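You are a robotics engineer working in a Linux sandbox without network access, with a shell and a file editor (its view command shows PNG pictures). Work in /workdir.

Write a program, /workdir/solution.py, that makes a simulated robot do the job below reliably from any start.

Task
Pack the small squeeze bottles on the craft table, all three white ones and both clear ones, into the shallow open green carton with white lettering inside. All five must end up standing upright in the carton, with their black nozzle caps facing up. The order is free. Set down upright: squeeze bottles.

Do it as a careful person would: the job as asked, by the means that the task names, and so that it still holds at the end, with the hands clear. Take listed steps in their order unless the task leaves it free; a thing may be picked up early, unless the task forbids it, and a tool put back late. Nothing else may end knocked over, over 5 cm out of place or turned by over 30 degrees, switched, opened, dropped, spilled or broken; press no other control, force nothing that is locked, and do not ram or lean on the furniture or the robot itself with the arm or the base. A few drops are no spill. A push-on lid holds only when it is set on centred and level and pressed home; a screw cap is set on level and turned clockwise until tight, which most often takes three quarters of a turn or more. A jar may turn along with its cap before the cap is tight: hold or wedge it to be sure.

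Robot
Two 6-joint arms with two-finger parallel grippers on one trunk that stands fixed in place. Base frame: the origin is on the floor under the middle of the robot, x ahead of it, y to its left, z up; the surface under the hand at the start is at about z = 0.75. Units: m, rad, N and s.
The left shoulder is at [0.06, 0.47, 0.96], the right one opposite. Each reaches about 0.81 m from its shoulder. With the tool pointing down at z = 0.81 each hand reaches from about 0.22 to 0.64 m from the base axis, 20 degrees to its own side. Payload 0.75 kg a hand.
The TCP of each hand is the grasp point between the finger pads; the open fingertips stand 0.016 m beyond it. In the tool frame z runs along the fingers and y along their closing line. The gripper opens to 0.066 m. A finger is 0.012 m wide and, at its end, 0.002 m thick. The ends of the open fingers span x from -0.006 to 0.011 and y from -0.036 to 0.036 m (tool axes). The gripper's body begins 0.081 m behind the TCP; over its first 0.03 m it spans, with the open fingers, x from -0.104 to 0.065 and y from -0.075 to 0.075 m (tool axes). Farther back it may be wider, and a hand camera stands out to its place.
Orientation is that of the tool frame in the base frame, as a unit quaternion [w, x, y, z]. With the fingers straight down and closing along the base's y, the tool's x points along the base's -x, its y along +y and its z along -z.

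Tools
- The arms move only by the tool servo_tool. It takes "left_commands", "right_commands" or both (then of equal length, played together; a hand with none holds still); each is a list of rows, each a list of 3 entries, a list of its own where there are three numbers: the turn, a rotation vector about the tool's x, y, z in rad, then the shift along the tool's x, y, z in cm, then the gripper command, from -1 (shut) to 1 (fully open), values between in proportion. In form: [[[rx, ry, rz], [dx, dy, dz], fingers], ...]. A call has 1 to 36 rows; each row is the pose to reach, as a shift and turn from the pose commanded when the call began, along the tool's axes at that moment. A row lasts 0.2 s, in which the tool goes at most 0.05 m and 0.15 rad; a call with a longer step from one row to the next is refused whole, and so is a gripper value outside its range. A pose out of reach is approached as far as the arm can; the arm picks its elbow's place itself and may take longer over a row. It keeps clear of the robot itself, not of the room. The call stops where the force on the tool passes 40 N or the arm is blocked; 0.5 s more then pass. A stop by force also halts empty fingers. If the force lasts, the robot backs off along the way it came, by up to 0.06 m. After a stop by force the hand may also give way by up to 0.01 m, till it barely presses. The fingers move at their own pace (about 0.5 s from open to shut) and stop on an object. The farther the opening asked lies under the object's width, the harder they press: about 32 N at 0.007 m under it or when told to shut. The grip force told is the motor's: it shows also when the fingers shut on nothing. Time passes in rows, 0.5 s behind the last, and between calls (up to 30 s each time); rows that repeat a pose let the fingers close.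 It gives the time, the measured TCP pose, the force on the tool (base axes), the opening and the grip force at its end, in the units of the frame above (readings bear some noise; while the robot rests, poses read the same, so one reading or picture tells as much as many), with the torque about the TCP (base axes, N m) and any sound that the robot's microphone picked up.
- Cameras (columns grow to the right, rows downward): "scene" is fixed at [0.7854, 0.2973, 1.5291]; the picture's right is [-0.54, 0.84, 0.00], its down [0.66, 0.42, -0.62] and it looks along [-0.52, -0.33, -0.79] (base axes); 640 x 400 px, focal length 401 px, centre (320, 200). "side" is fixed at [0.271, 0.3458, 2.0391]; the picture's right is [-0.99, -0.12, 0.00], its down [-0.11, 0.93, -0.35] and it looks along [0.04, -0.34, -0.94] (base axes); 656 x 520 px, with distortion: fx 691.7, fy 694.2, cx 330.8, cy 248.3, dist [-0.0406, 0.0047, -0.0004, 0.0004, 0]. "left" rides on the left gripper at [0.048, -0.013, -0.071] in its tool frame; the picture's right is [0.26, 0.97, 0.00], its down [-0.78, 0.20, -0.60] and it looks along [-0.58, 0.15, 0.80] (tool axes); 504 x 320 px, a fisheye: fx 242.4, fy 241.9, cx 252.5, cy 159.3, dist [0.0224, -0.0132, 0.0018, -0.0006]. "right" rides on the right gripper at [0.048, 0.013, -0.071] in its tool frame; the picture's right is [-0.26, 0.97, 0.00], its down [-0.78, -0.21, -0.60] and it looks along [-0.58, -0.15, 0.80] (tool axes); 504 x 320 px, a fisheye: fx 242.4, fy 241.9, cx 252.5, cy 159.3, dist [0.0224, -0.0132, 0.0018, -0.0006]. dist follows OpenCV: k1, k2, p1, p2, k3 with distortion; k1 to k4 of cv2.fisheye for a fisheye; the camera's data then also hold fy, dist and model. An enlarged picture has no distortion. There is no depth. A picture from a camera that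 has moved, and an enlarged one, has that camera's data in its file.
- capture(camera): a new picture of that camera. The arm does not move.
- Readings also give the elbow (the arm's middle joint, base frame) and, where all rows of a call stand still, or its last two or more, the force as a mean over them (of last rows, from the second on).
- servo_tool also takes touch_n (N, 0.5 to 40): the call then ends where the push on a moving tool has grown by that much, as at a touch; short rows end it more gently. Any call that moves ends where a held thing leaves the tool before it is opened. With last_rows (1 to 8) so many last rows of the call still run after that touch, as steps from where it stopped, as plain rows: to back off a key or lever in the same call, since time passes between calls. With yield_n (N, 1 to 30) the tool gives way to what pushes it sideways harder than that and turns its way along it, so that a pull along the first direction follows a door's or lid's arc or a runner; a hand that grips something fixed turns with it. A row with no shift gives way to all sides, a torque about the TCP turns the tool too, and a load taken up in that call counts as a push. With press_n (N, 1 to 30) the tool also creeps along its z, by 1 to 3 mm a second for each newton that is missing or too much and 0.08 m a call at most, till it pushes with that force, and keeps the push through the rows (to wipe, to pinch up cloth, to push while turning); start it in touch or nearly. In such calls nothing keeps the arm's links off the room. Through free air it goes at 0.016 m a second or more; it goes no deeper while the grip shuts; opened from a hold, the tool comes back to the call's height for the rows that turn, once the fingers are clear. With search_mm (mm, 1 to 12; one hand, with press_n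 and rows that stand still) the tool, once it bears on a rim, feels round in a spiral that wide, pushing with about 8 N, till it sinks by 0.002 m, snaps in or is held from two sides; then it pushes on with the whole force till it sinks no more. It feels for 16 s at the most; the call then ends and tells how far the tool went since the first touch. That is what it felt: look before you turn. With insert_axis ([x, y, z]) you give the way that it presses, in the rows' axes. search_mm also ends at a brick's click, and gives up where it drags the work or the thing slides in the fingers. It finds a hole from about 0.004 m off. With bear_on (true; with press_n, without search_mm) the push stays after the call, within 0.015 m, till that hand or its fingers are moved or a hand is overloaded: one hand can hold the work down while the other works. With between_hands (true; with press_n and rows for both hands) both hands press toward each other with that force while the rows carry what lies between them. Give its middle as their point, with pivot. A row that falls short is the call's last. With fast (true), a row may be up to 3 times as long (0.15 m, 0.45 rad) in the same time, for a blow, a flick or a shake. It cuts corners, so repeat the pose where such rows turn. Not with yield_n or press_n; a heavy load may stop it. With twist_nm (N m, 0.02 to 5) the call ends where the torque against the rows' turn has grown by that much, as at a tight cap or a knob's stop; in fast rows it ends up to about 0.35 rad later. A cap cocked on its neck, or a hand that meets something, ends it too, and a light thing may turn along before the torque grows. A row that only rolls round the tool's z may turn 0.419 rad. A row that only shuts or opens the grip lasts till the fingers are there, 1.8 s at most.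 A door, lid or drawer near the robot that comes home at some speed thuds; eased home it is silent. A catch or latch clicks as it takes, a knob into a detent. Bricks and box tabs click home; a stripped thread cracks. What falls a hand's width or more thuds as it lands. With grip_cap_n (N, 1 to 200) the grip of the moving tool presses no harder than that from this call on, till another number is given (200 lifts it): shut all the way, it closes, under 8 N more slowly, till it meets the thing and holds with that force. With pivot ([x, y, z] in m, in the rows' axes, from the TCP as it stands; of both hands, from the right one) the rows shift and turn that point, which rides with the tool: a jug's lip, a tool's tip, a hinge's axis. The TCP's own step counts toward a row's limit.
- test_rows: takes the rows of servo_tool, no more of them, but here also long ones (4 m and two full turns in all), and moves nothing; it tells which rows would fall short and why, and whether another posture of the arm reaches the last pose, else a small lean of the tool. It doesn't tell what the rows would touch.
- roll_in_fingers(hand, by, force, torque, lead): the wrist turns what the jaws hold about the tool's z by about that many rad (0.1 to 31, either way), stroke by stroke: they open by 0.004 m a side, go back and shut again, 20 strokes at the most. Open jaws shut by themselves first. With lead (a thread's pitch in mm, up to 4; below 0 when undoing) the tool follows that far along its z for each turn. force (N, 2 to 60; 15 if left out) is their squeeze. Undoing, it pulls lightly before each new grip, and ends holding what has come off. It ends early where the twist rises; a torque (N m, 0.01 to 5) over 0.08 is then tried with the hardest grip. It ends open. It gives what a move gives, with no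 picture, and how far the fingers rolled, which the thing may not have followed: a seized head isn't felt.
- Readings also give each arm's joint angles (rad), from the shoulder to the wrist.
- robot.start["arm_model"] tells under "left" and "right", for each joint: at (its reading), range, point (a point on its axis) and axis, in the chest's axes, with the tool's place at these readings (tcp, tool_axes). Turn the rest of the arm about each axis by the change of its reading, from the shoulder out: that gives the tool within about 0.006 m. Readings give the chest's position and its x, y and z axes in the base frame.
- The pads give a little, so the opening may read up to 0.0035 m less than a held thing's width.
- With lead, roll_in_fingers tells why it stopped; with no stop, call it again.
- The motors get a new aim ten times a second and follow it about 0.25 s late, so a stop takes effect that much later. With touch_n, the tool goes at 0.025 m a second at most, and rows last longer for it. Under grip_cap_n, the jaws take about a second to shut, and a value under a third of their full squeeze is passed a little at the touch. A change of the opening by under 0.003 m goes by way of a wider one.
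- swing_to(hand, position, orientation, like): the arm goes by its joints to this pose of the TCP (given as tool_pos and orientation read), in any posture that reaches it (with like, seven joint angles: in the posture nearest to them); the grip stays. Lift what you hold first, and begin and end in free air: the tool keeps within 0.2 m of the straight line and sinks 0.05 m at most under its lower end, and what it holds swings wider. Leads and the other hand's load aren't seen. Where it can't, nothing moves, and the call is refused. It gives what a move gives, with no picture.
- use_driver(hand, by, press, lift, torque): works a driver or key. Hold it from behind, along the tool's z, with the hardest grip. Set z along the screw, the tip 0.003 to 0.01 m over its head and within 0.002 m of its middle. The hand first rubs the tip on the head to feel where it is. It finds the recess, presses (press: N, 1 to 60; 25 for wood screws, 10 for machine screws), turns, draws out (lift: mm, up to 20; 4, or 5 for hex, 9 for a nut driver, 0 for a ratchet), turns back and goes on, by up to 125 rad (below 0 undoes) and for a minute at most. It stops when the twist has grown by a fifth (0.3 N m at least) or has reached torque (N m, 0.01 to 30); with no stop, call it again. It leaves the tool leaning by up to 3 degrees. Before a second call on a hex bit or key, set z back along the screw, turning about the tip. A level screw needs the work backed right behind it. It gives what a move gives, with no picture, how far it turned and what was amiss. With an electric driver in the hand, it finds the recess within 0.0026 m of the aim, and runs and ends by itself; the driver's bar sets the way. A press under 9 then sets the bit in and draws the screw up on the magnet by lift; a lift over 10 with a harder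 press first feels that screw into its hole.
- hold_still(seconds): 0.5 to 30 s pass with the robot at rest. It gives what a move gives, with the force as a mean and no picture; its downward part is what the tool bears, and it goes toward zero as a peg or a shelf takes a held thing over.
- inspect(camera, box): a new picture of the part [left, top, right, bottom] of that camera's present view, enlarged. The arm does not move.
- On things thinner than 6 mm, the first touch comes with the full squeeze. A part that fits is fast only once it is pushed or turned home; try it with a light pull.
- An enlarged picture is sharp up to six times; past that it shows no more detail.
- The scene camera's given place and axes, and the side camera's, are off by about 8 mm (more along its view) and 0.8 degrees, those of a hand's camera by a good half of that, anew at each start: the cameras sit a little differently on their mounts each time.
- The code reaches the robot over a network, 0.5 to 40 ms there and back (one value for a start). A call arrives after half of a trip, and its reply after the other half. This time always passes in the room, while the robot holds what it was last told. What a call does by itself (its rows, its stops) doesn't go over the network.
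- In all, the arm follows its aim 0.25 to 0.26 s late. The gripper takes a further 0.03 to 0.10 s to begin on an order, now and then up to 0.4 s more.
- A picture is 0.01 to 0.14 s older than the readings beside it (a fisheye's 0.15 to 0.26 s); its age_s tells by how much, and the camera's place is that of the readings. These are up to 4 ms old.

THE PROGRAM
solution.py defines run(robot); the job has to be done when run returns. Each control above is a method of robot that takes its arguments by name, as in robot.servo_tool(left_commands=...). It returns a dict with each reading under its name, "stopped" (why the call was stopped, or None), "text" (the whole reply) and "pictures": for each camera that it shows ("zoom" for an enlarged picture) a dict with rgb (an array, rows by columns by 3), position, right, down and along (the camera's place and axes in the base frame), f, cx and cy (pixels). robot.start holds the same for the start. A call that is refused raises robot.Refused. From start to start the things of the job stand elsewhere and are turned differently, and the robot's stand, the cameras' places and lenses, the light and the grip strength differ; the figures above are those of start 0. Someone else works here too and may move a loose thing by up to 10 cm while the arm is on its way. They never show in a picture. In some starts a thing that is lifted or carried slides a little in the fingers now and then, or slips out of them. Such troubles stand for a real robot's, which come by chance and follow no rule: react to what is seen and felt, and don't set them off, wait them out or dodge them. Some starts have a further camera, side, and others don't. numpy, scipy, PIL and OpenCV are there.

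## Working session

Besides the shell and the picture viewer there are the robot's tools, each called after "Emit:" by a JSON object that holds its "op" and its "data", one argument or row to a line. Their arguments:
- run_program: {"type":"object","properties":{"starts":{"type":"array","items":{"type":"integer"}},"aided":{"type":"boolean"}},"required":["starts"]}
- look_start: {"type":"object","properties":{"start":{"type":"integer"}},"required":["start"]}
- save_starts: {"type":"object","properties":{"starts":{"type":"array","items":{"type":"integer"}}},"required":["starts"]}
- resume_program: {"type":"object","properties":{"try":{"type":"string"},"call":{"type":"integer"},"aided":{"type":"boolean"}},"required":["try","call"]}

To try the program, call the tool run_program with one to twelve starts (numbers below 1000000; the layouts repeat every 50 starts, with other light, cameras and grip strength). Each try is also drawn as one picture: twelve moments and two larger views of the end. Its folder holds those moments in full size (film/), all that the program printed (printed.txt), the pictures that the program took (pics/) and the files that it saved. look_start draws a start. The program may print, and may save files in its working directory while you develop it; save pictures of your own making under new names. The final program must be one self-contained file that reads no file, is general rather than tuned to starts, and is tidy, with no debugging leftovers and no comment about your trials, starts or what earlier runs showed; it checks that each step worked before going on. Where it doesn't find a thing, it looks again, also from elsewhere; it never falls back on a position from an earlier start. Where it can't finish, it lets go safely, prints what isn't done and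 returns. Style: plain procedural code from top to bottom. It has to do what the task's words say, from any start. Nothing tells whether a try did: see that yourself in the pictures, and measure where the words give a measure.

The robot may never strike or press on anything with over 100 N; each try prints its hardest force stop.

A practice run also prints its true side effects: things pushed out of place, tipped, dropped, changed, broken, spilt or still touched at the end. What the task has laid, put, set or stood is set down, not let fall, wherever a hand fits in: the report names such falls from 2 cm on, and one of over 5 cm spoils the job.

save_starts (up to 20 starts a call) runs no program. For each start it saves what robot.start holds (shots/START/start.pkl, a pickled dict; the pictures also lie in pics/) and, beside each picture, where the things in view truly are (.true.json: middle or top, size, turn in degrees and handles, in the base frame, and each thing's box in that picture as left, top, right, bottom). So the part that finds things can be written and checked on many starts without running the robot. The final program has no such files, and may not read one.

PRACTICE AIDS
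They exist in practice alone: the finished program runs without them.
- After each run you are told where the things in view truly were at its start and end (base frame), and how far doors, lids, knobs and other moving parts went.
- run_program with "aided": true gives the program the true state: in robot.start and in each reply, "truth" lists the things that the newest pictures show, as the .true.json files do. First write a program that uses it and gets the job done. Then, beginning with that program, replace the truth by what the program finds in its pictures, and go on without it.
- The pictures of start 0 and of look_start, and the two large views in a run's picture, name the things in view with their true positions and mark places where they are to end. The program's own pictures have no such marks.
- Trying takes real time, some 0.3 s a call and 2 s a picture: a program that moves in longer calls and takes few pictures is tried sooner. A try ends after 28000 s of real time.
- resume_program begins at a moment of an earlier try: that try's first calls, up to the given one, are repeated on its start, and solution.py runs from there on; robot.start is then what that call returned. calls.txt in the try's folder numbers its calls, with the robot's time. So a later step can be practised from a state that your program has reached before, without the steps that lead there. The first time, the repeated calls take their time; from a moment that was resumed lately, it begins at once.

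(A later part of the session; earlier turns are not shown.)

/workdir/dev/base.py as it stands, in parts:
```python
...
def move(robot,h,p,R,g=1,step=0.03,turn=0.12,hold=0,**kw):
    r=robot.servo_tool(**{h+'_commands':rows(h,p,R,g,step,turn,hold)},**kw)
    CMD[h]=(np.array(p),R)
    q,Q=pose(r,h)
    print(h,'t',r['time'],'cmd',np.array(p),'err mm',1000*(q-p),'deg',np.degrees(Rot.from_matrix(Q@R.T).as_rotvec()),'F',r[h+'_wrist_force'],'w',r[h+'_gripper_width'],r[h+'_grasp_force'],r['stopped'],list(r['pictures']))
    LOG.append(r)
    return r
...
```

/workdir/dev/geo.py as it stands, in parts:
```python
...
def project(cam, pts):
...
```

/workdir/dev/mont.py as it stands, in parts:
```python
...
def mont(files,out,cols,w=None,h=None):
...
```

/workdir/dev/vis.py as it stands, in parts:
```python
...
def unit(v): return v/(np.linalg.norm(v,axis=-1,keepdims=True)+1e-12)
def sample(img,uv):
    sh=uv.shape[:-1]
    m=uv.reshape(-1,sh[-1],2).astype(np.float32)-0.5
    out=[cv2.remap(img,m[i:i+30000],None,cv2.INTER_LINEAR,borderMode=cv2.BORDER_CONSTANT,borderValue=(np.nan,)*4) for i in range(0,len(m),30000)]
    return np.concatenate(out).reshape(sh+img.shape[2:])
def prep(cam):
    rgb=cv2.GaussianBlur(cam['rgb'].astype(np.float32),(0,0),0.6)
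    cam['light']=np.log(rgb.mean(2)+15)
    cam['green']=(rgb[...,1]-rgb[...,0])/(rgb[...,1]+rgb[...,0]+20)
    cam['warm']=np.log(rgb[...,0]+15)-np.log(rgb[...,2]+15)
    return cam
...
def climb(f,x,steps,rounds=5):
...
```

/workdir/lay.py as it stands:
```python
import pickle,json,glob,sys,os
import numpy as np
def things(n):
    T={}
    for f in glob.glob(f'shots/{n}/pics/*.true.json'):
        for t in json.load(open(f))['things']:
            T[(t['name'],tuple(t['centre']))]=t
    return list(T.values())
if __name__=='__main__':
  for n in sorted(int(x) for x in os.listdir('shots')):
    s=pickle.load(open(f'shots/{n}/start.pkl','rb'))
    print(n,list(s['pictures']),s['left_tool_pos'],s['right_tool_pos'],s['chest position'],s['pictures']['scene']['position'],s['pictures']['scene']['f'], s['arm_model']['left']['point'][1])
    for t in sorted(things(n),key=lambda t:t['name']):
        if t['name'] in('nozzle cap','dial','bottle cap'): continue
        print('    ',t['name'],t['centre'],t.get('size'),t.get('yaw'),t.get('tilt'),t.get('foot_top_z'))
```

View /workdir/m.png

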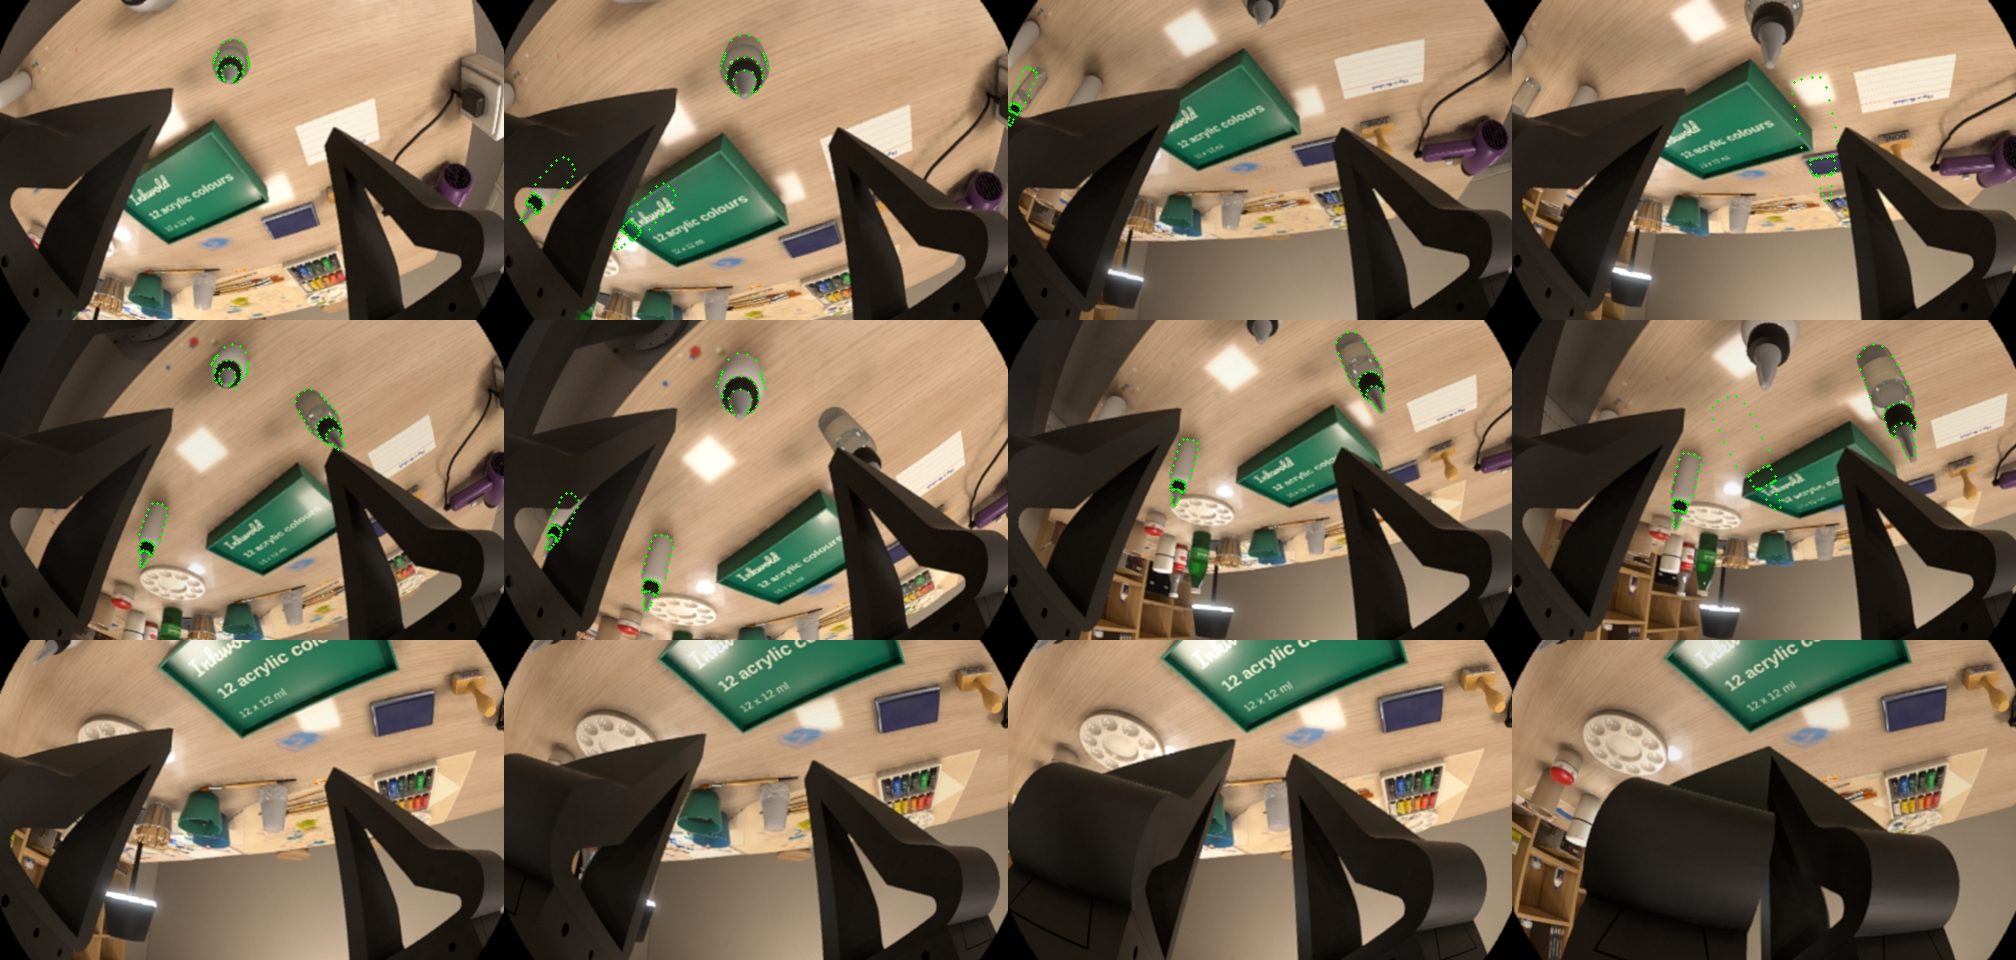

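```bash
cd /workdir; cat > t4.py <<'E'
import sys,time; sys.path.insert(0,'dev')
from vis import *; from mont import mont
from scipy.spatial.transform import Rotation as Rot
def pose(r,h):
    w,x,y,z=r[h+'_orientation']
    return np.array(r[h+'_tool_pos']),Rot.from_quat([x,y,z,w]).as_matrix()
out=[]
for h in('left','right'):
  acc=[]
  for n in range(20):
    s=pickle.load(open(f'shots/{n}/start.pkl','rb'));c=s['pictures'][h];p,R=pose(s,h)
    acc.append(np.r_[R.T@(c['position']-p),R.T@c['right'],R.T@c['along']])
    if n in(5,9,12):
        k=3;im=cv2.resize((255*(c['rgb']/255)**0.6).astype(np.uint8),None,fx=k,fy=k,interpolation=cv2.INTER_CUBIC)
        for sy in(-1,1):
            for x in(-0.006,0.006,0.011):
                q=project(c,p+R@[x,sy*0.033,0.016]);cv2.circle(im,(int(q[0]*k),int(q[1]*k)),3,(255,0,0) if x<0 else (0,255,0),-1)
        out.append(im[150:800,250:1300])
  print(np.mean(acc,0),np.std(acc,0))
mont(out,'m.png',3,660)
E
python3 t4.py
```

```text
[ 0.0479 -0.0127 -0.0709  0.2559  0.9667 -0.0003 -0.5764  0.1529  0.8028] [0.0006 0.0005 0.0001 0.0011 0.0003 0.0011 0.001  0.0011 0.0008]
[ 0.0482  0.0127 -0.0711 -0.2564  0.9666  0.0003 -0.5764 -0.1531  0.8027] [0.001  0.0009 0.0002 0.0011 0.0003 0.0014 0.0011 0.0013 0.0008]
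```

View /workdir/m.png

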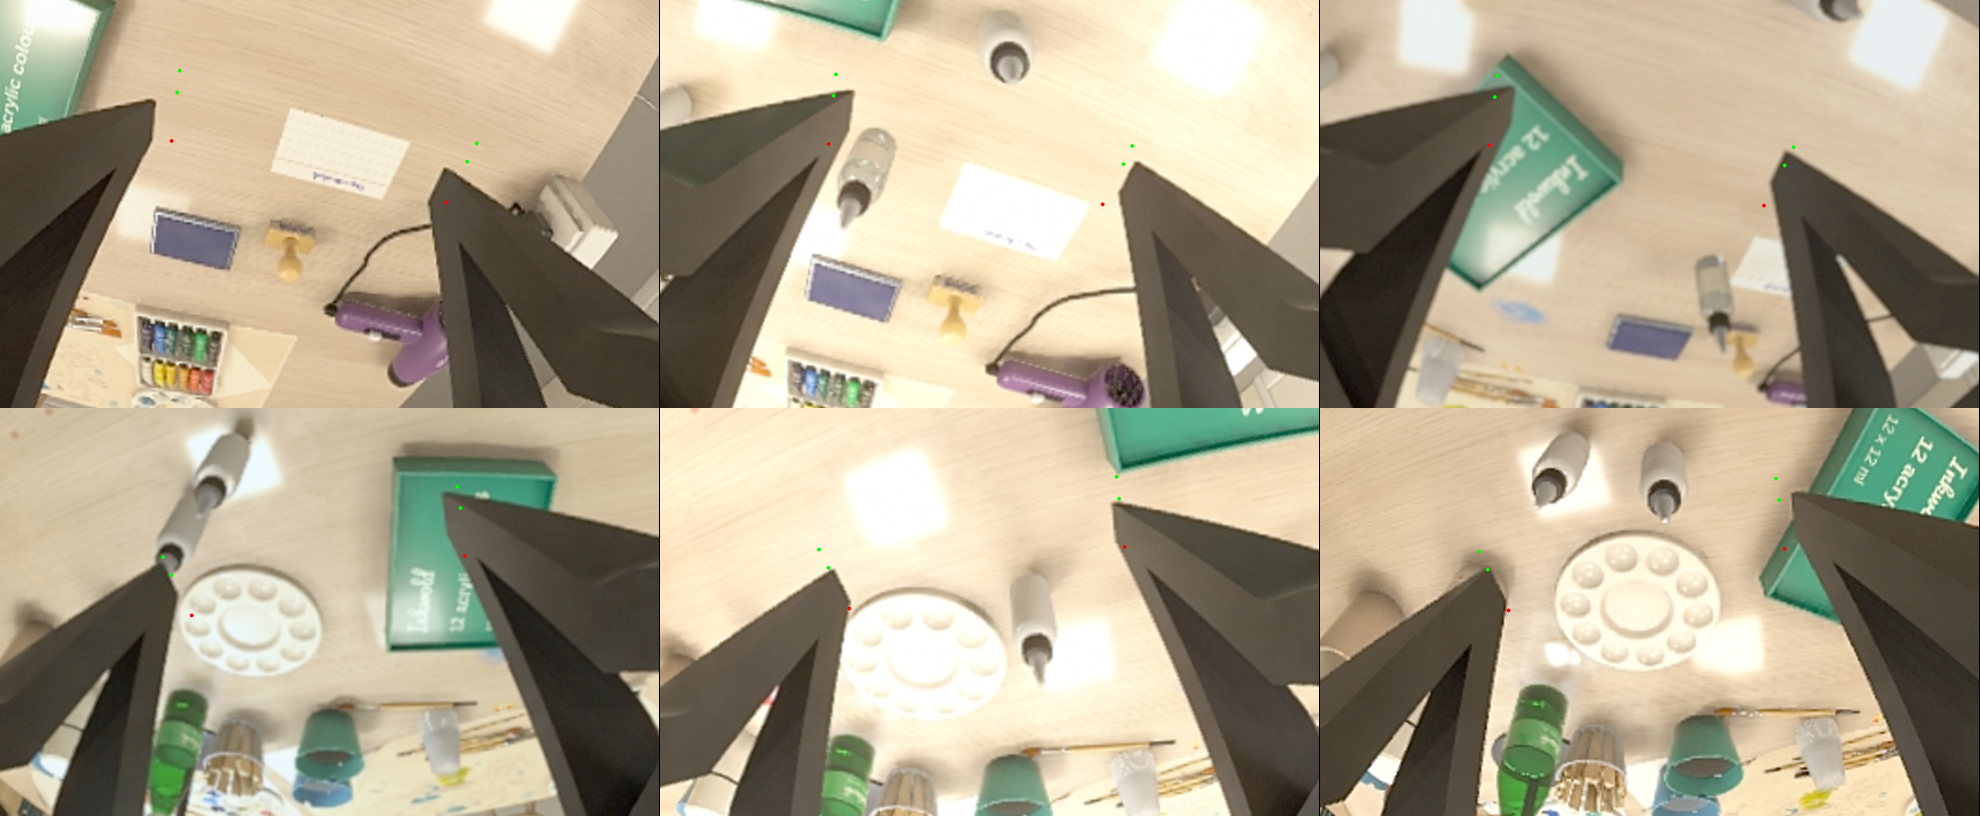

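```bash
cd /workdir; cat > t5.py <<'E'
import sys,time; sys.path.insert(0,'dev')
from vis import *; from mont import mont
from scipy.spatial.transform import Rotation as Rot
from scipy.optimize import minimize
def toolcam(c,h):
    s=-1 if h=='left' else 1
    c=dict(c);c['position']=np.array([0.048,s*0.0127,-0.071]);c['right']=unit(np.array([-s*0.2562,0.9666,0]));c['along']=unit(np.array([-0.5764,-s*0.153,0.8028]));c['down']=np.cross(c['along'],c['right']);return prep(c)
cams=[toolcam(pickle.load(open(f'shots/{n}/start.pkl','rb'))['pictures'][h],h) for n in range(20) for h in('left','right')]
def outline(m):
    xa,xb,y,z,ix,ox,oy=m
    A=np.array([xa,y,z]);B=np.array([xb,y,z]);I=B+[ix,0,-0.035];O=A+[ox,oy,-0.025]
    segs=[(O,A,8),(A,B,3),(B,I,8)]
    P=[];T=[]
    for sy in(-1,1):
        for a,b,n in segs:
            for t in (np.arange(n)+0.5)/n: P.append((a+t*(b-a))*[1,sy,1]);T.append((b-a)*[1,sy,1]*sy)
    return np.array(P),unit(np.array(T))
def fscore(c,P,T,X,px):
    uv=project(c,P-X[:,None]);n=unit(project(c,P+0.001*T)-project(c,P))[:,::-1]*[-1,1]
    e=np.tanh((sample(c['light'],uv+px*n)-sample(c['light'],uv-px*n))/1.0)
    return np.nan_to_num(e).mean(1)
m=np.array([0.006,-0.003,0.033,0.016,-0.012,0.015,0.012])
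def fitall(m):
    P,T=outline(m);R=[]
    g=np.arange(-0.01,0.0101,0.002);G=np.array(list(itertools.product(g,g,g)))
    for c in cams:
        x=G[fscore(c,P,T,G,3).argmax()]
        x,s=climb(lambda X:fscore(c,P,T,X,1.2),x,[0.001]*3,4);R.append(np.r_[x,s])
    return np.array(R)
R=fitall(m);print(R.mean(0))
for it in range(8):
    X=R[:,:3]-R[:,:3].mean(0)
    px=3 if it<3 else 1.2
    def f(d):
        P,T=outline(m+d/1000);return -np.mean([fscore(c,P,T,x[None],px)[0] for c,x in zip(cams,X)])
    r=minimize(f,np.zeros(7),method='Powell',options=dict(maxiter=2,xtol=0.05));m=m+r.x/1000
    R=fitall(m);print(m,R.mean(0),R.std(0))
print(np.round(R*1000,1)[:12], R[:,3].min())
P,T=outline(m);out=[]
for c,x in list(zip(cams,R))[10:14]:
    k=3;im=cv2.resize((255*(c['rgb']/255)**0.6).astype(np.uint8),None,fx=k,fy=k,interpolation=cv2.INTER_CUBIC)
    for q in project(c,P-x[:3]):cv2.circle(im,(int(q[0]*k),int(q[1]*k)),3,(255,0,0),-1)
    out.append(im[150:800,250:1300])
mont(out,'m.png',2,600)
E
python3 t5.py
```

```text
[-0.0025  0.0001  0.0009  0.2554]
[ 0.0072 -0.001   0.034   0.0174 -0.01    0.0059  0.0124] [ 0.0004 -0.     -0.0008  0.5287] [0.0034 0.0026 0.005  0.0527]
[ 0.0071 -0.0016  0.0341  0.0179 -0.008   0.005   0.0136] [ 0.0004 -0.0002 -0.0009  0.5816] [0.0036 0.0026 0.0051 0.0596]
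[ 0.0075 -0.0028  0.0342  0.0182 -0.0066  0.0038  0.0147] [ 0.0002 -0.0002 -0.0002  0.6112] [0.0036 0.0026 0.0051 0.0621]
[ 0.0074 -0.0034  0.0342  0.0182 -0.0064  0.0038  0.0146] [-0.     -0.0002 -0.      0.6099] [0.0036 0.0026 0.005  0.0632]
[ 0.0074 -0.0033  0.0342  0.0182 -0.0065  0.0038  0.0146] [-0.     -0.0002  0.      0.6102] [0.0036 0.0026 0.005  0.063 ]
[ 0.0074 -0.0033  0.0342  0.0182 -0.0065  0.0038  0.0146] [-0.     -0.0002  0.      0.6102] [0.0036 0.0026 0.005  0.0631]
[ 0.0074 -0.0032  0.0342  0.0182 -0.0066  0.0038  0.0146] [-0.     -0.0002  0.0001  0.6106] [0.0036 0.0026 0.005  0.0629]
[ 0.0074 -0.0032  0.0342  0.0182 -0.0066  0.0038  0.0145] [-0.     -0.0002  0.0001  0.6109] [0.0036 0.0026 0.005  0.0629]
[[ -0.9   0.   -4.1 690.4]
 [ -0.2   1.   -3.9 648.6]
 [  3.6  -0.5  -5.2 623.9]
 [ -3.5   2.6   3.4 616.3]
 [  2.8  -3.9  -9.9 661.4]
 [ -3.1  -1.1   7.1 671.8]
 [  1.8  -0.5   5.1 654. ]
 [ -1.4   4.2  -4.  704.5]
 [  5.8  -1.5  -4.9 544.4]
 [  2.6  -0.5  -5.4 726.8]
 [  5.    4.   -1.  670.5]
 [  0.9   3.5  -3.2 590.9]] 0.48302018642425537
```

View /workdir/m.png

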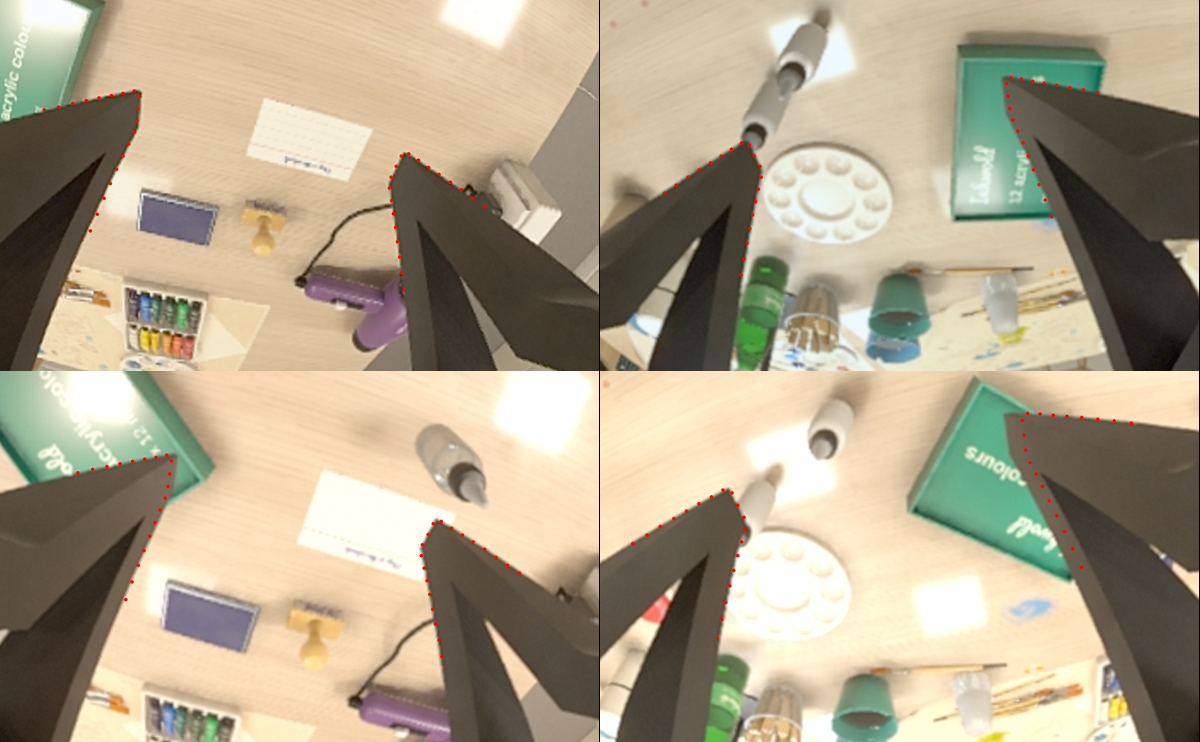

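```bash
cd /workdir; python3 - <<'E'
s=open('t5.py').read()
s=s.replace("xa,xb,y,z,ix,ox,oy=m","xa,xb,y,z,ix,ox,oy,iy,yb=m").replace("B=np.array([xb,y,z]);I=B+[ix,0,-0.035]","B=np.array([xb,yb,z]);I=B+[ix,iy,-0.035]")
s=s.replace("m=np.array([0.006,-0.003,0.033,0.016,-0.012,0.015,0.012])","m=np.array([0.006,-0.003,0.0335,0.016,-0.008,0.004,0.014,0.0015,0.0335])").replace("np.zeros(7)","np.zeros(9)").replace("range(8):\n    X","range(12):\n    X").replace("it<3","it<6")
s=s.replace("R=fitall(m);print(m,","R=fitall(m)\n    if it%3==2:print(m,").replace("[:12]","[:4]")
open('t5.py','w').write(s)
E
python3 t5.py
```

```text
[-0.0012 -0.0003 -0.0031  0.5603]
[ 0.0086 -0.0033  0.0331  0.0165 -0.0094  0.0038  0.0144  0.0023  0.0334] [-0.0001 -0.0002  0.0007  0.6251] [0.0033 0.0024 0.0044 0.0729]
[ 0.0085 -0.0027  0.0334  0.0164 -0.0117  0.0039  0.0139  0.0031  0.0332] [-0.     -0.0002  0.0005  0.6225] [0.0033 0.0024 0.0045 0.0714]
[ 0.0082 -0.0019  0.0334  0.0165 -0.0118  0.004   0.0141  0.0031  0.0332] [ 0.     -0.0002 -0.      0.6521] [0.0034 0.0026 0.0048 0.0745]
[ 0.0082 -0.0019  0.0334  0.0164 -0.012   0.004   0.0143  0.0031  0.0332] [-0.     -0.0002  0.      0.6526] [0.0034 0.0026 0.0048 0.0739]
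[[ -0.9   0.   -3.6 742. ]
 [ -0.2   1.   -3.8 675. ]
 [  3.6  -0.5  -5.1 658.5]
 [ -3.6   2.6   4.  663.5]] 0.485928475856781
```

View /workdir/m.png

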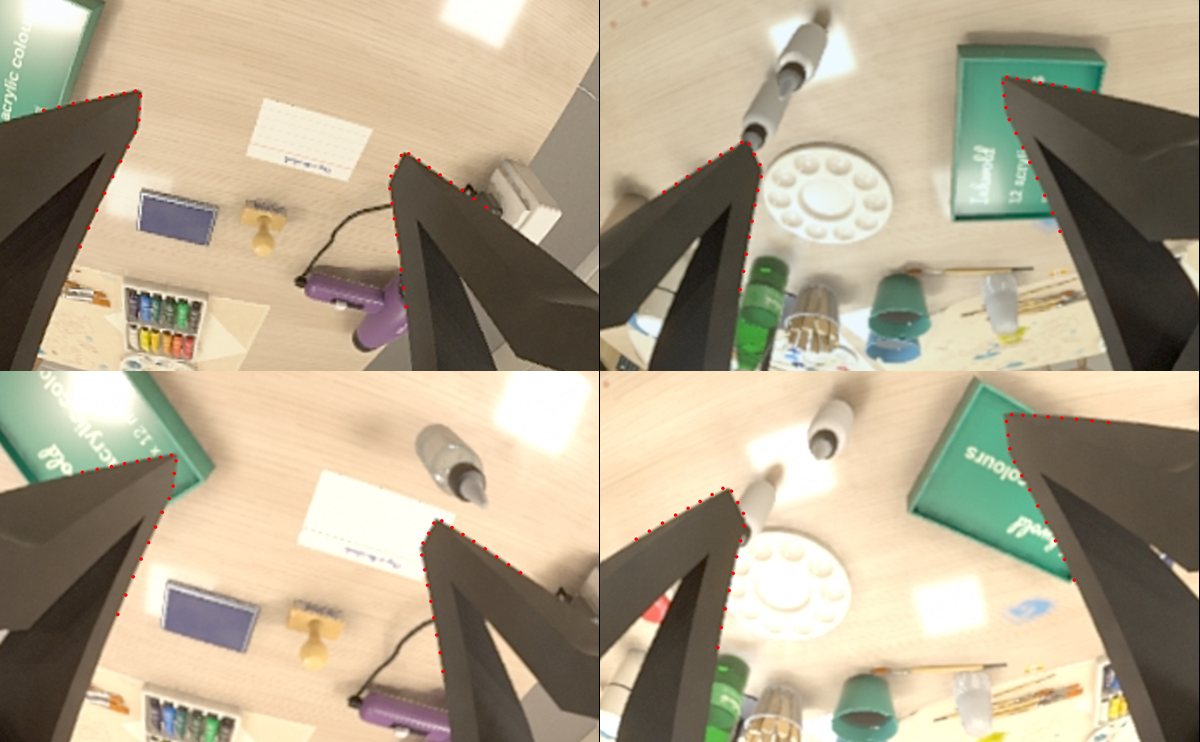

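```bash
cd /workdir; cat > dev/wrap.py <<'E'


# ---- dev wrapper
import pickle as _pk, builtins as _b, traceback as _tb, time as _tm
np.set_printoptions(precision=4, suppress=True, linewidth=200)
_LOG=[];_TXT=[];_NOW=[0.0]
def dbg(*a):
    _TXT.append('%6.1f #%d '%(_NOW[0],len(_LOG))+' '.join(('%.4g'%x if isinstance(x,float) else str(x)) for x in a))
def print(*a):
    dbg('PRINT',*a);_b.print(*a)
class _P:
    def __init__(s,r): s._r=r;s.start=r.start;s.Refused=r.Refused;s.truth=r.start.get('truth')
    def __getattr__(s,n):
        def f(**k):
            r=getattr(s._r,n)(**k)
            _NOW[0]=r.get('time',_NOW[0])
            if r.get('truth') is not None: s.truth=r['truth']
            e=dict(r);e['call']=n;e['args']={a:(b[-1] if a.endswith('commands') else b) for a,b in k.items()}
            e['pictures']={c:{a:(b if a!='rgb' else cv2.imencode('.png',b)[1]) for a,b in p.items()} for c,p in r.get('pictures',{}).items()}
            _LOG.append(e)
            if r.get('stopped'): dbg('STOPPED',r['stopped'])
            return r
        return f
_run=run
def run(robot):
    e=dict(robot.start);e['call']='start';e['args']={};e['pictures']={c:{a:(b if a!='rgb' else cv2.imencode('.png',b)[1]) for a,b in p.items()} for c,p in e['pictures'].items()};_LOG.append(e)
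    try: _run(_P(robot))
    except Exception:
        dbg(_tb.format_exc());_b.print(_tb.format_exc()[-600:])
    finally:
        _pk.dump(_LOG,open('log.pkl','wb'));open('dbg.txt','w').write('\n'.join(_TXT)+'\n')
E
cat > dev/v1.py <<'E'
import functools
import itertools

import cv2
import numpy as np
from scipy import ndimage
from scipy.spatial.transform import Rotation

UP = np.array([0.0, 0.0, 1.0])
HANDS = ("left", "right")
TABLE = 0.75
CARTON = np.array([0.109, 0.0735])
RIM = 0.786
FLOOR = 0.768
COLLAR = 0.086
PINCH = 0.047
PAD = np.array([0.003, 0.0, 0.012])
ARM_SPAN, WRIST = 0.592, 0.2
TRAVEL = 0.96
TILTS = np.radians([0, 10, 20, 28, 36, 45, 55, 65])
SWERVES = np.radians(np.arange(-90, 91, 15))
SLOTS = np.array(list(itertools.product(np.linspace(-0.07, 0.07, 7), (-0.034, 0, 0.034))))
WIDE, LOOSE, FULL = 0.060, 0.048, 0.066
arms = {}


def unit(v):
    return v / (np.linalg.norm(v, axis=-1, keepdims=True) + 1e-12)


def turn(vector):
    return Rotation.from_rotvec(vector).as_matrix()


def turn_between(a, b):
    axis = np.cross(a, b)
    return turn(unit(axis) * np.arctan2(np.linalg.norm(axis), a @ b))


def climb(score, x, steps, rounds):
    x, steps = np.array(x, float), np.array(steps, float)
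    ways = np.array(list(itertools.product(*[(0, -1, 1) if s else (0,) for s in steps])))
    for _ in range(rounds):
        for _ in range(8):
            values = score(x + ways * steps)
            best = values.argmax()
            x = x + ways[best] * steps
            if best == 0:
                break
        steps = steps / 2
    return x, values[best]


def project(cam, points):
    d = points - cam["position"]
    x, y, z = d @ cam["right"], d @ cam["down"], d @ cam["along"]
    k = cam.get("dist")
    if cam.get("model") == "fisheye":
        r = np.hypot(x, y) + 1e-9
        t = np.arctan2(r, z)
        q = t * t
        s = t * (1 + q * (k[0] + q * (k[1] + q * (k[2] + q * k[3])))) / r
        x, y = x * s, y * s
    else:
        x, y = x / np.maximum(z, 1e-3), y / np.maximum(z, 1e-3)
        if k is not None:
            q = x * x + y * y
            s = 1 + q * (k[0] + q * (k[1] + q * k[4]))
            x, y = (x * s + 2 * k[2] * x * y + k[3] * (q + 2 * x * x),
                    y * s + 2 * k[3] * x * y + k[2] * (q + 2 * y * y))
    return np.stack([cam["cx"] + cam["f"] * x, cam["cy"] + cam.get("fy", cam["f"]) * y], -1)


def sample(image, pixels):
    grid = pixels.astype(np.float32) - 0.5
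    return np.concatenate([cv2.remap(image, grid[i:i + 30000], None, cv2.INTER_LINEAR, borderValue=np.nan)
                           for i in range(0, len(grid), 30000)])


def develop(picture):
    rgb = cv2.GaussianBlur(picture["rgb"].astype(np.float32), (0, 0), 0.6)
    red, green, blue = rgb[..., 0], rgb[..., 1], rgb[..., 2]
    return dict(picture, light=np.log(rgb.mean(2) + 15), warm=np.log((red + 15) / (blue + 15)),
                green=(green - red) / (green + red + 20))


def arc(z, r, dz, dr, degrees):
    return [[[(r + k * dr) * np.cos(a), (r + k * dr) * np.sin(a), z + k * dz] for k in (-1, 1)]
            for a in np.radians(degrees)]


@functools.lru_cache(None)
def bottle_edges(d):
    sides = lambda rings: [pair for z, r in rings for pair in arc(z, r, 0, d, [-90, 90])]
    parts = [arc(0.078, 0.0118, -d, d, range(-75, 76, 25)),
             sides([(0.082, 0.0118), (0.089, 0.0118)]) + arc(0.0925, 0.0112, d, d, [-135, -112, 112, 135]),
             arc(0.094, 0.0072, d, -d, range(-80, 81, 40)),
             sides([(0.106, 0.0054), (0.112, 0.0047), (0.118, 0.003)]),
             sides([(z, 0.0178) for z in (0.008, 0.022, 0.036, 0.05, 0.064)])
             + arc(0.001, 0.017, -d, d, [-50, -17, 17, 50])]
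    return np.array(sum(parts, [])).reshape(-1, 3), np.repeat(range(5), [len(p) for p in parts])


def bottle_pixels(cam, feet, axes, local):
    axes = np.broadcast_to(axes, feet.shape)
    side = unit(np.cross(axes, cam["position"] - feet - COLLAR * axes) + 1e-9)
    return project(cam, feet[:, None] + local @ np.stack([np.cross(side, axes), side, axes], 1))


def bottle_score(cam, feet, axes, d):
    local, part = bottle_edges(round(d, 4))
    pixels = bottle_pixels(cam, feet, axes, local)
    light, warm = (sample(cam[c], pixels) for c in ("light", "warm"))
    light, warm = light[:, 1::2] - light[:, ::2], warm[:, 1::2] - warm[:, ::2]
    edge = np.nan_to_num(np.where(part < 3, np.tanh(light / 0.6), np.tanh(np.hypot(light, 2 * warm) / 0.25)))
    parts = np.stack([edge[:, part == k].mean(1) for k in range(5)], 1)
    return parts @ [0.2, 0.2, 0.2, 0.1, 0.1] + 0.2 * np.minimum(parts[:, 0], parts[:, 2])


def fit_bottle(cam, foot, axis):
    for pixels, scale in ((3, 1.0), (1.5, 0.35)):
        collar = foot + COLLAR * axis
        distance = np.linalg.norm(cam["position"] - collar)
        view = unit(cam["position"] - collar)
        side = unit(np.cross(axis, view))
        d = float(np.clip(pixels * distance / cam["f"], 0.0004, 0.002))

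        def pose(x):
            axes = unit(axis + x[:, 3:] @ [side, np.cross(side, axis)])
            return collar + x[:, :3] @ [side, np.cross(view, side), view] - COLLAR * axes, axes

        x, score = climb(lambda x: bottle_score(cam, *pose(x), d), np.zeros(5),
                         scale * np.array([0.002, 0.002, 0.04 * distance, 0.05, 0.05]), 4)
        foot, axis = (v[0] for v in pose(x[None]))
    return foot, axis, score


def bottle_near(cam, foot, axis, radius):
    steps = np.arange(-radius, radius + 1e-4, 0.002)
    across = np.array(list(itertools.product(steps, steps, (-0.012, 0, 0.012))))
    feet = foot + across @ turn_between(UP, axis).T
    scores = bottle_score(cam, feet, axis, 0.002)
    fits = []
    for _ in range(3):
        best = feet[scores.argmax()]
        fits.append(fit_bottle(cam, best, axis))
        scores = np.where(np.linalg.norm(feet - best, axis=1) < 0.01, -1, scores)
    return max(fits, key=lambda fit: fit[2])


def mount_shift(cam):
    corners = np.array([[0.0122, 0.0477, -0.0086], [0.0082, 0.0334, 0.0164],
                        [-0.0019, 0.0332, 0.0164], [-0.0139, 0.0363, -0.0186]])
    points, ahead = [], []
    for side, (i, count) in itertools.product((-1, 1), enumerate((8, 3, 8))):
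        a, b = corners[i] * [1, side, 1], corners[i + 1] * [1, side, 1]
        points += [a + (b - a) * (k + 0.5) / count for k in range(count)]
        ahead += [side * unit(b - a) * 0.001] * count
    points = np.array(points)
    outward = unit(project(cam, points + ahead) - project(cam, points))[:, ::-1] * [-1, 1]

    def score(shifts, d):
        pixels = project(cam, points - shifts[:, None])
        contrast = sample(cam["light"], pixels + d * outward) - sample(cam["light"], pixels - d * outward)
        return np.nan_to_num(np.tanh(contrast)).mean(1)

    grid = np.array(list(itertools.product(np.arange(-0.014, 0.0141, 0.002), repeat=3)))
    return climb(lambda x: score(x, 1.2), grid[score(grid, 3).argmax()], [0.001] * 3, 4)


def read(reply):
    for hand, arm in arms.items():
        w, x, y, z = reply[hand + "_orientation"]
        arm.update(pos=np.array(reply[hand + "_tool_pos"]), rot=Rotation.from_quat([x, y, z, w]).as_matrix(),
                   width=reply[hand + "_gripper_width"], grip=reply[hand + "_grasp_force"],
                   force=np.array(reply[hand + "_wrist_force"]))


def carried(cam, pos, rot):
    return dict(cam, position=pos + rot @ cam["position"], **{k: rot @ cam[k] for k in ("right", "down", "along")})


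def set_up(robot):
    for hand in HANDS:
        arms[hand] = dict(shoulder=np.array(robot.start["arm_model"][hand]["point"][1]) + robot.start["chest position"],
                          skew=np.eye(3), opening=FULL)
    read(robot.start)
    for hand, arm in arms.items():
        arm["aim"] = arm["pos"], arm["rot"]
        cam = carried(develop(robot.start["pictures"][hand]), -arm["rot"].T @ arm["pos"], arm["rot"].T)
        shift, score = mount_shift(cam)
        dbg("mount", hand, shift, score)
        arm["mount"] = dict(position=cam["position"] + shift, **{k: cam[k] for k in ("right", "down", "along")})


def hand_view(robot, hand):
    arm = arms[hand]
    read(robot.hold_still(seconds=0.5))
    cam = dict(develop(robot.capture(camera=hand)["pictures"][hand]), **arm["mount"])
    return carried(cam, arm["pos"], arm["rot"] @ arm["skew"])


def move(robot, hand, pos, rot, step=0.03, hold=0, **options):
    arm = arms[hand]
    rot = rot @ arm["skew"].T
    start, axes = arm["aim"]
    shift, spin = axes.T @ (pos - start), Rotation.from_matrix(axes.T @ rot).as_rotvec()
    count = int(min(36 - hold, np.ceil(1.5 * max(np.linalg.norm(shift) / step, np.linalg.norm(spin) / 0.12, 1e-3))))
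    t = np.minimum(np.arange(1, count + hold + 1) / count, 1)
    rows = [[list(spin * s), list(100 * shift * s), 2 * arm["opening"] / FULL - 1] for s in t * t * (3 - 2 * t)]
    reply = robot.servo_tool(**{hand + "_commands": rows}, **options)
    read(reply)
    arm["aim"] = pos, rot
    dbg("move", hand, pos, "err", np.round(1000 * (arm["pos"] - pos), 1), "F", arm["force"], "w", arm["width"], arm["grip"])
    if reply["stopped"] or np.linalg.norm(arm["pos"] - pos) > 0.035:
        arm["aim"] = arm["pos"], arm["rot"]
    return reply["stopped"] is None


def settle(robot, hand, pos, rot, step=0.02, tolerance=0.002):
    arm = arms[hand]
    for i in range(3):
        if i and np.linalg.norm(pos - arm["pos"]) < tolerance:
            break
        lag = arm["aim"][0] - arm["pos"] if np.linalg.norm(pos - arm["pos"]) < 0.025 else 0
        if not move(robot, hand, pos + lag, rot, step):
            return False
    return True


def fingers(robot, hand, opening, hold, **options):
    arm = arms[hand]
    arm["opening"] = opening
    move(robot, hand, arm["aim"][0], arm["aim"][1] @ arm["skew"], hold=hold, **options)


def attitude(heading, tilt):
    z = np.array([np.sin(tilt) * np.cos(heading), np.sin(tilt) * np.sin(heading), -np.cos(tilt)])
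    y = np.array([-np.sin(heading), np.cos(heading), 0.0])
    return np.column_stack([np.cross(y, z), y, z])


def park(robot, hand):
    side = np.sign(arms[hand]["shoulder"][1])
    arms[hand]["opening"] = FULL
    move(robot, hand, arms[hand]["shoulder"] + [0.2, 0.02 * side, 0.1], attitude(0, 0), 0.045)


def gripper_balls(hand, opening):
    balls = []
    for d, side, edge in itertools.product((0.002, 0.014, 0.028, 0.044, 0.062, 0.082), (-1, 1), (-1, 0, 1)):
        r = 0.002 + min(0.28 * d, 0.016)
        balls.append([0.003 + edge * max(0.004 + 0.33 * min(d, 0.07) - r / 2, 0), side * (opening / 2 + r), 0.016 - d, r])
    balls += [[x, y, -0.099, 0.018] for x in (-0.018, 0.018) for y in np.linspace(-0.066, 0.066, 7)]
    across = arms[hand]["mount"]["position"][1]
    balls += [[0.051, across, -0.076, 0.016], [0.048, across, -0.097, 0.018]]
    balls += [[-0.078, 0, -0.108, 0.03], [-0.05, 0, -0.13, 0.025]]
    balls += [[0, 0, z, 0.045] for z in (-0.14, -0.17, -0.2)]
    return np.array(balls)


def bottle_gap(balls, foot):
    across = np.hypot(balls[..., 0] - foot[0], balls[..., 1] - foot[1])
    above = balls[..., 2] - foot[2]
    return np.min([np.hypot(np.maximum(across - r, 0), np.maximum(above - top, 0))
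                   for r, top in ((0.018, 0.072), (0.012, 0.094), (0.006, 0.123))], 0) - balls[..., 3]


def carton_gap(balls, carton):
    local = (balls[..., :3] - [carton[0], carton[1], 0]) @ turn(carton[2] * UP)
    beyond = np.maximum(np.abs(local) - [*CARTON, RIM], 0)
    return np.minimum(np.linalg.norm(beyond, axis=-1), balls[..., 2] - TABLE) - balls[..., 3]


def grip_point(foot, rot):
    return foot + PINCH * UP - rot @ PAD


def stand_off(pos, rot):
    return pos - rot[:, 2] * min((0.925 - pos[2]) / -rot[2, 2], 0.22)


def stretch(hand, pos, rot):
    return np.linalg.norm(pos - WRIST * rot[:, 2] - arms[hand]["shoulder"])


def crowding(gap):
    return np.where(gap < 0.003, 50.0, 0) + 3 * (np.maximum(0.028 - gap, 0) / 0.02) ** 2


def options(foot, opening, carton, others):
    shape = (2, len(TILTS), len(SWERVES))
    cost, rots, swept = np.zeros(shape), np.zeros(shape + (3, 3)), []
    for i, hand in enumerate(HANDS):
        out = foot - arms[hand]["shoulder"]
        balls = gripper_balls(hand, opening)
        for (j, tilt), (k, swerve) in itertools.product(enumerate(TILTS), enumerate(SWERVES)):
            rot = rots[i, j, k] = attitude(np.arctan2(out[1], out[0]) + swerve, tilt)
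            pos = grip_point(foot, rot)
            far = max(stretch(hand, p, rot) for p in (stand_off(pos, rot), np.r_[pos[:2], TRAVEL]))
            near = np.linalg.norm((pos - WRIST * rot[:, 2] - arms[hand]["shoulder"])[:2])
            cost[i, j, k] = (2 * tilt ** 2 + 0.4 * swerve ** 2 + np.clip((far - 0.57) / 0.02, 0, 9) ** 2
                             + np.clip((0.2 - near) / 0.03, 0, 9) ** 2 + (np.inf if far > ARM_SPAN else 0))
            centres = pos + balls[:, :3] @ rot.T - np.arange(0, 0.1, 0.024)[:, None, None] * rot[:, 2]
            swept.append(np.c_[centres.reshape(-1, 3), np.tile(balls[:, 3], len(centres))])
    swept = np.array(swept).reshape(shape + (-1, 4))
    cost += crowding(carton_gap(swept, carton).min(-1) + 0.008)
    blocks = np.zeros((len(others),) + shape)
    for n, other in enumerate(others):
        if np.linalg.norm((other - foot)[:2]) < 0.3:
            blocks[n] = crowding(bottle_gap(swept, other).min(-1))
    return cost, blocks, rots


def in_carton(carton, local, z=FLOOR):
    return np.array([carton[0], carton[1], z]) + turn(carton[2] * UP)[:, :2] @ local


def plan(carton, loose, packed):
    slots = [in_carton(carton, s) for s in SLOTS]
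    slots = [s for s in slots if all(np.linalg.norm((s - p)[:2]) > 0.048 for p in packed)]
    spots = loose + slots + packed
    first_slot, first_packed = len(loose), len(loose) + len(slots)
    table = [options(s, WIDE if i < first_slot else LOOSE, carton, spots) for i, s in enumerate(spots[:first_packed])]
    apart = np.linalg.norm(np.array(spots)[:, None, :2] - np.array(spots)[:, :2], axis=2)

    @functools.lru_cache(None)
    def ways(spot, present):
        cost, blocks, _ = table[spot]
        present = [n for n in present if n != spot]
        cost = cost + blocks[present].sum(0)
        if spot >= first_slot:
            cost = cost + crowding(apart[spot, present] - 0.04).sum()
        return cost.min(2), cost.argmin(2)

    @functools.lru_cache(None)
    def best(left, filled):
        choice = (0.0 if not left else 1000.0 * len(left), None)
        around = left + filled + tuple(range(first_packed, len(spots)))
        for slot in range(first_slot, first_packed):
            if not left or (filled and apart[slot, list(filled)].min() < 0.052):
                continue
            put, put_way = ways(slot, around[len(left):])
            for bottle in left:
                take, take_way = ways(bottle, around)
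                i, j = np.unravel_index((take + put).argmin(), put.shape)
                if take[i, j] + put[i, j] >= choice[0]:
                    continue
                rest = best(tuple(n for n in left if n != bottle), tuple(sorted(filled + (slot,))))[0]
                if take[i, j] + put[i, j] + rest < choice[0]:
                    choice = (take[i, j] + put[i, j] + rest,
                              dict(hand=HANDS[i], foot=spots[bottle], slot=spots[slot], tilt=TILTS[j],
                                   cost=(take[i, j], put[i, j]),
                                   take=table[bottle][2][i, j, take_way[i, j]], put=table[slot][2][i, j, put_way[i, j]]))
        return choice

    return best(tuple(range(first_slot)), ())


def pick(robot, hand, foot, rot):
    arm = arms[hand]
    arm["opening"] = WIDE
    view = stand_off(grip_point(foot, rot), rot)
    move(robot, hand, np.r_[view[:2], TRAVEL + 0.02], rot, 0.045)
    settle(robot, hand, view, rot, tolerance=0.012)
    for back, radius in ((0.075, 0.05), (0.035, 0.02), (0.0, 0.012), (0.0, 0.012)):
        cam = hand_view(robot, hand)
        seen, axis, score = bottle_near(cam, foot, UP, radius)
        dbg("look", back, "foot", seen, "axis", np.degrees(axis[:2]), score, "tcp", arm["pos"])
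        if score < 0.65:
            return None
        fix = turn_between(axis, UP)
        foot = arm["pos"] + fix @ (seen - arm["pos"])
        if back > 0.05:
            arm["skew"] = arm["rot"].T @ fix @ arm["rot"] @ arm["skew"]
        else:
            foot = seen + (COLLAR - 0.02) * (axis - UP)
        target = grip_point(foot, rot) - back * rot[:, 2]
        dbg("target", target, "foot", foot)
        if np.linalg.norm(target - arm["pos"]) > 0.003:
            settle(robot, hand, target, rot, tolerance=0.002 if back == 0 else 0.012)
    fingers(robot, hand, 0.0, 6, grip_cap_n=20)
    return foot


def held(robot, hand, guess):
    arm = arms[hand]
    cam = hand_view(robot, hand)
    rot = arm["rot"] @ arm["skew"]
    foot, axis, score = bottle_near(cam, arm["pos"] + rot @ guess[0], rot @ guess[1], 0.012)
    dbg("held", np.round(1000 * rot.T @ (foot - arm["pos"]), 1), np.round(1000 * rot.T @ (foot + COLLAR * axis - arm["pos"]), 1), "axis", np.degrees(axis[:2]), score, "w", arm["width"], "footz", foot[2])
    return rot.T @ (foot - arm["pos"]), rot.T @ axis, score


def truth(robot):
    robot.capture(camera="scene")
    things = list(robot.truth)
    if "side" in robot.start["pictures"]:
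        robot.capture(camera="side")
        things += [t for t in robot.truth if t not in things]
    carton = [np.r_[t["centre"][:2], np.radians(t["yaw"])] for t in things if "carton" in t["name"]][0]
    B = {tuple(t["centre"]): t for t in things if "squeeze" in t["name"]}.values()
    dbg("truth", carton, [(t["centre"], t["tilt"], t["foot_top_z"][0]) for t in B])
    feet = [np.r_[t["centre"][:2], t["foot_top_z"][0]] for t in B if t["tilt"] < 10]
    inside = lambda f: (np.abs((f - [carton[0], carton[1], 0]) @ turn(carton[2] * UP))[:2] < CARTON).all()
    return carton, [f for f in feet if not inside(f)], [f for f in feet if inside(f)]


def run(robot):
    set_up(robot)
    for hand in HANDS:
        park(robot, hand)
    for _ in range(8):
        carton, loose, packed = truth(robot)
        if not loose:
            break
        total, step = plan(carton, loose, packed)
        dbg("plan", total, step and {k: step[k] for k in ("hand", "foot", "slot", "tilt", "cost")})
        if step is None:
            break
        hand, arm = step["hand"], arms[step["hand"]]
        foot = pick(robot, hand, step["foot"], step["take"])
        if foot is not None:
            rot = arm["rot"] @ arm["skew"]
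            grip = held(robot, hand, (rot.T @ (foot - arm["pos"]), rot.T @ UP))
            move(robot, hand, np.r_[arm["aim"][0][:2], TRAVEL + 0.02], step["take"], 0.02)
            grip = held(robot, hand, grip)
            rot = step["put"]
            if arm["width"] > 0.02:
                move(robot, hand, np.r_[(step["slot"] - rot @ grip[0])[:2], TRAVEL + 0.01], rot)
            if arm["width"] > 0.02:
                now = truth(robot)[0]
                slot = in_carton(now, ((step["slot"] - [carton[0], carton[1], 0]) @ turn(carton[2] * UP))[:2])
                grip = held(robot, hand, grip)
                settle(robot, hand, slot - rot @ grip[0] + 0.03 * UP, rot, tolerance=0.004)
                grip = held(robot, hand, grip)
                for _ in range(9):
                    z = arm["pos"][2]
                    move(robot, hand, arm["aim"][0] - 0.007 * UP, rot, 0.006)
                    dbg("down", 1000 * (z - arm["pos"][2]), "foot", arm["pos"] + rot @ grip[0])
                    if z - arm["pos"][2] < 0.003 and _ > 1:
                        break
                grip = held(robot, hand, grip)
                fingers(robot, hand, LOOSE, 3)
                move(robot, hand, stand_off(arm["pos"], rot) + 0.015 * UP, rot, 0.02)
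                hand_view(robot, hand)
        move(robot, hand, np.r_[arm["aim"][0][:2], TRAVEL + 0.02], arm["aim"][1] @ arm["skew"])
        park(robot, hand)
E
cat > t6.py <<'E'
import sys,time,pickle; sys.path.insert(0,'dev')
import v1 as S, numpy as np
from lay import things
S.dbg=lambda *a:None
class R: pass
for n in range(20):
    r=R();r.start=pickle.load(open(f'shots/{n}/start.pkl','rb'));S.set_up(r)
    T=things(n);c=[np.r_[t["centre"][:2], np.radians(t["yaw"])] for t in T if "carton" in t["name"]][0]
    loose=[np.r_[t['centre'][:2],0.75] for t in T if 'squeeze' in t['name']];packed=[];o=[];t0=time.time()
    while loose:
        tot,s=S.plan(c,loose,packed)
        if not packed: t0=time.time()-t0
        if s is None: o.append('NONE');break
        o.append('%s%d(%.0f,%.0f)'%(s['hand'][0],np.degrees(s['tilt'])+.5,*s['cost']))
        loose=[l for l in loose if l is not s['foot']];packed.append(s['slot'])
    print(n,'%.1fs'%t0,*o)
E
python3 t6.py
```

```text
0 2.7s l28(0,0) r36(1,1) l20(0,0) r36(1,1) r28(0,1)
1 2.8s l55(2,2) r45(1,1) l36(1,1) r28(0,1) l28(0,1)
2 2.9s r28(0,0) r10(0,0) l28(0,1) l20(0,0) r10(0,0)
3 2.8s r28(0,0) r20(0,0) l28(0,0) r10(0,0) l20(0,1)
4 2.7s l28(1,1) r45(1,1) l28(0,1) r36(1,1) r28(0,1)
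5 2.8s l36(1,1) l20(0,1) r36(1,1) l10(0,0) r20(0,0)
6 2.7s l20(0,0) l10(0,0) r28(0,0) r10(0,0) l10(0,0)
7 2.7s l28(0,0) l10(0,0) l10(0,0) r28(0,0) r20(0,0)
8 2.7s l36(1,1) l28(0,1) l28(0,1) r36(1,1) l20(0,1)
9 2.9s l0(0,0) l10(0,0) r10(0,0) r10(0,0) r28(1,1)
10 2.7s l10(0,0) l20(0,0) l0(0,0) r36(1,1) l10(0,0)
11 2.9s l28(1,0) r28(1,0) l10(0,0) r28(0,1) l10(0,0)
12 2.7s r28(0,1) r20(0,0) l20(0,0) r10(0,0) r20(0,0)
13 2.6s r36(1,1) r20(0,0) l28(0,1) l20(0,0) l10(0,1)
14 2.6s l10(0,0) r20(0,0) l20(0,0) l0(0,0) l10(0,0)
15 2.6s l20(0,0) l10(0,0) r28(0,1) r28(0,1) l10(0,0)
16 2.6s l36(1,1) l10(0,0) r28(0,0) l10(0,0) r20(0,1)
17 2.6s l36(1,1) l28(0,0) r36(1,1) r28(0,1) l20(0,1)
18 2.7s l0(0,0) l10(0,0) l20(0,0) l0(0,1) r28(0,0)
19 2.6s l36(1,1) r28(0,1) r28(0,1) r10(0,0) l20(0,0)
```

```bash
cd /workdir; cat dev/v1.py dev/wrap.py > solution.py
```

```text
(no output)
```

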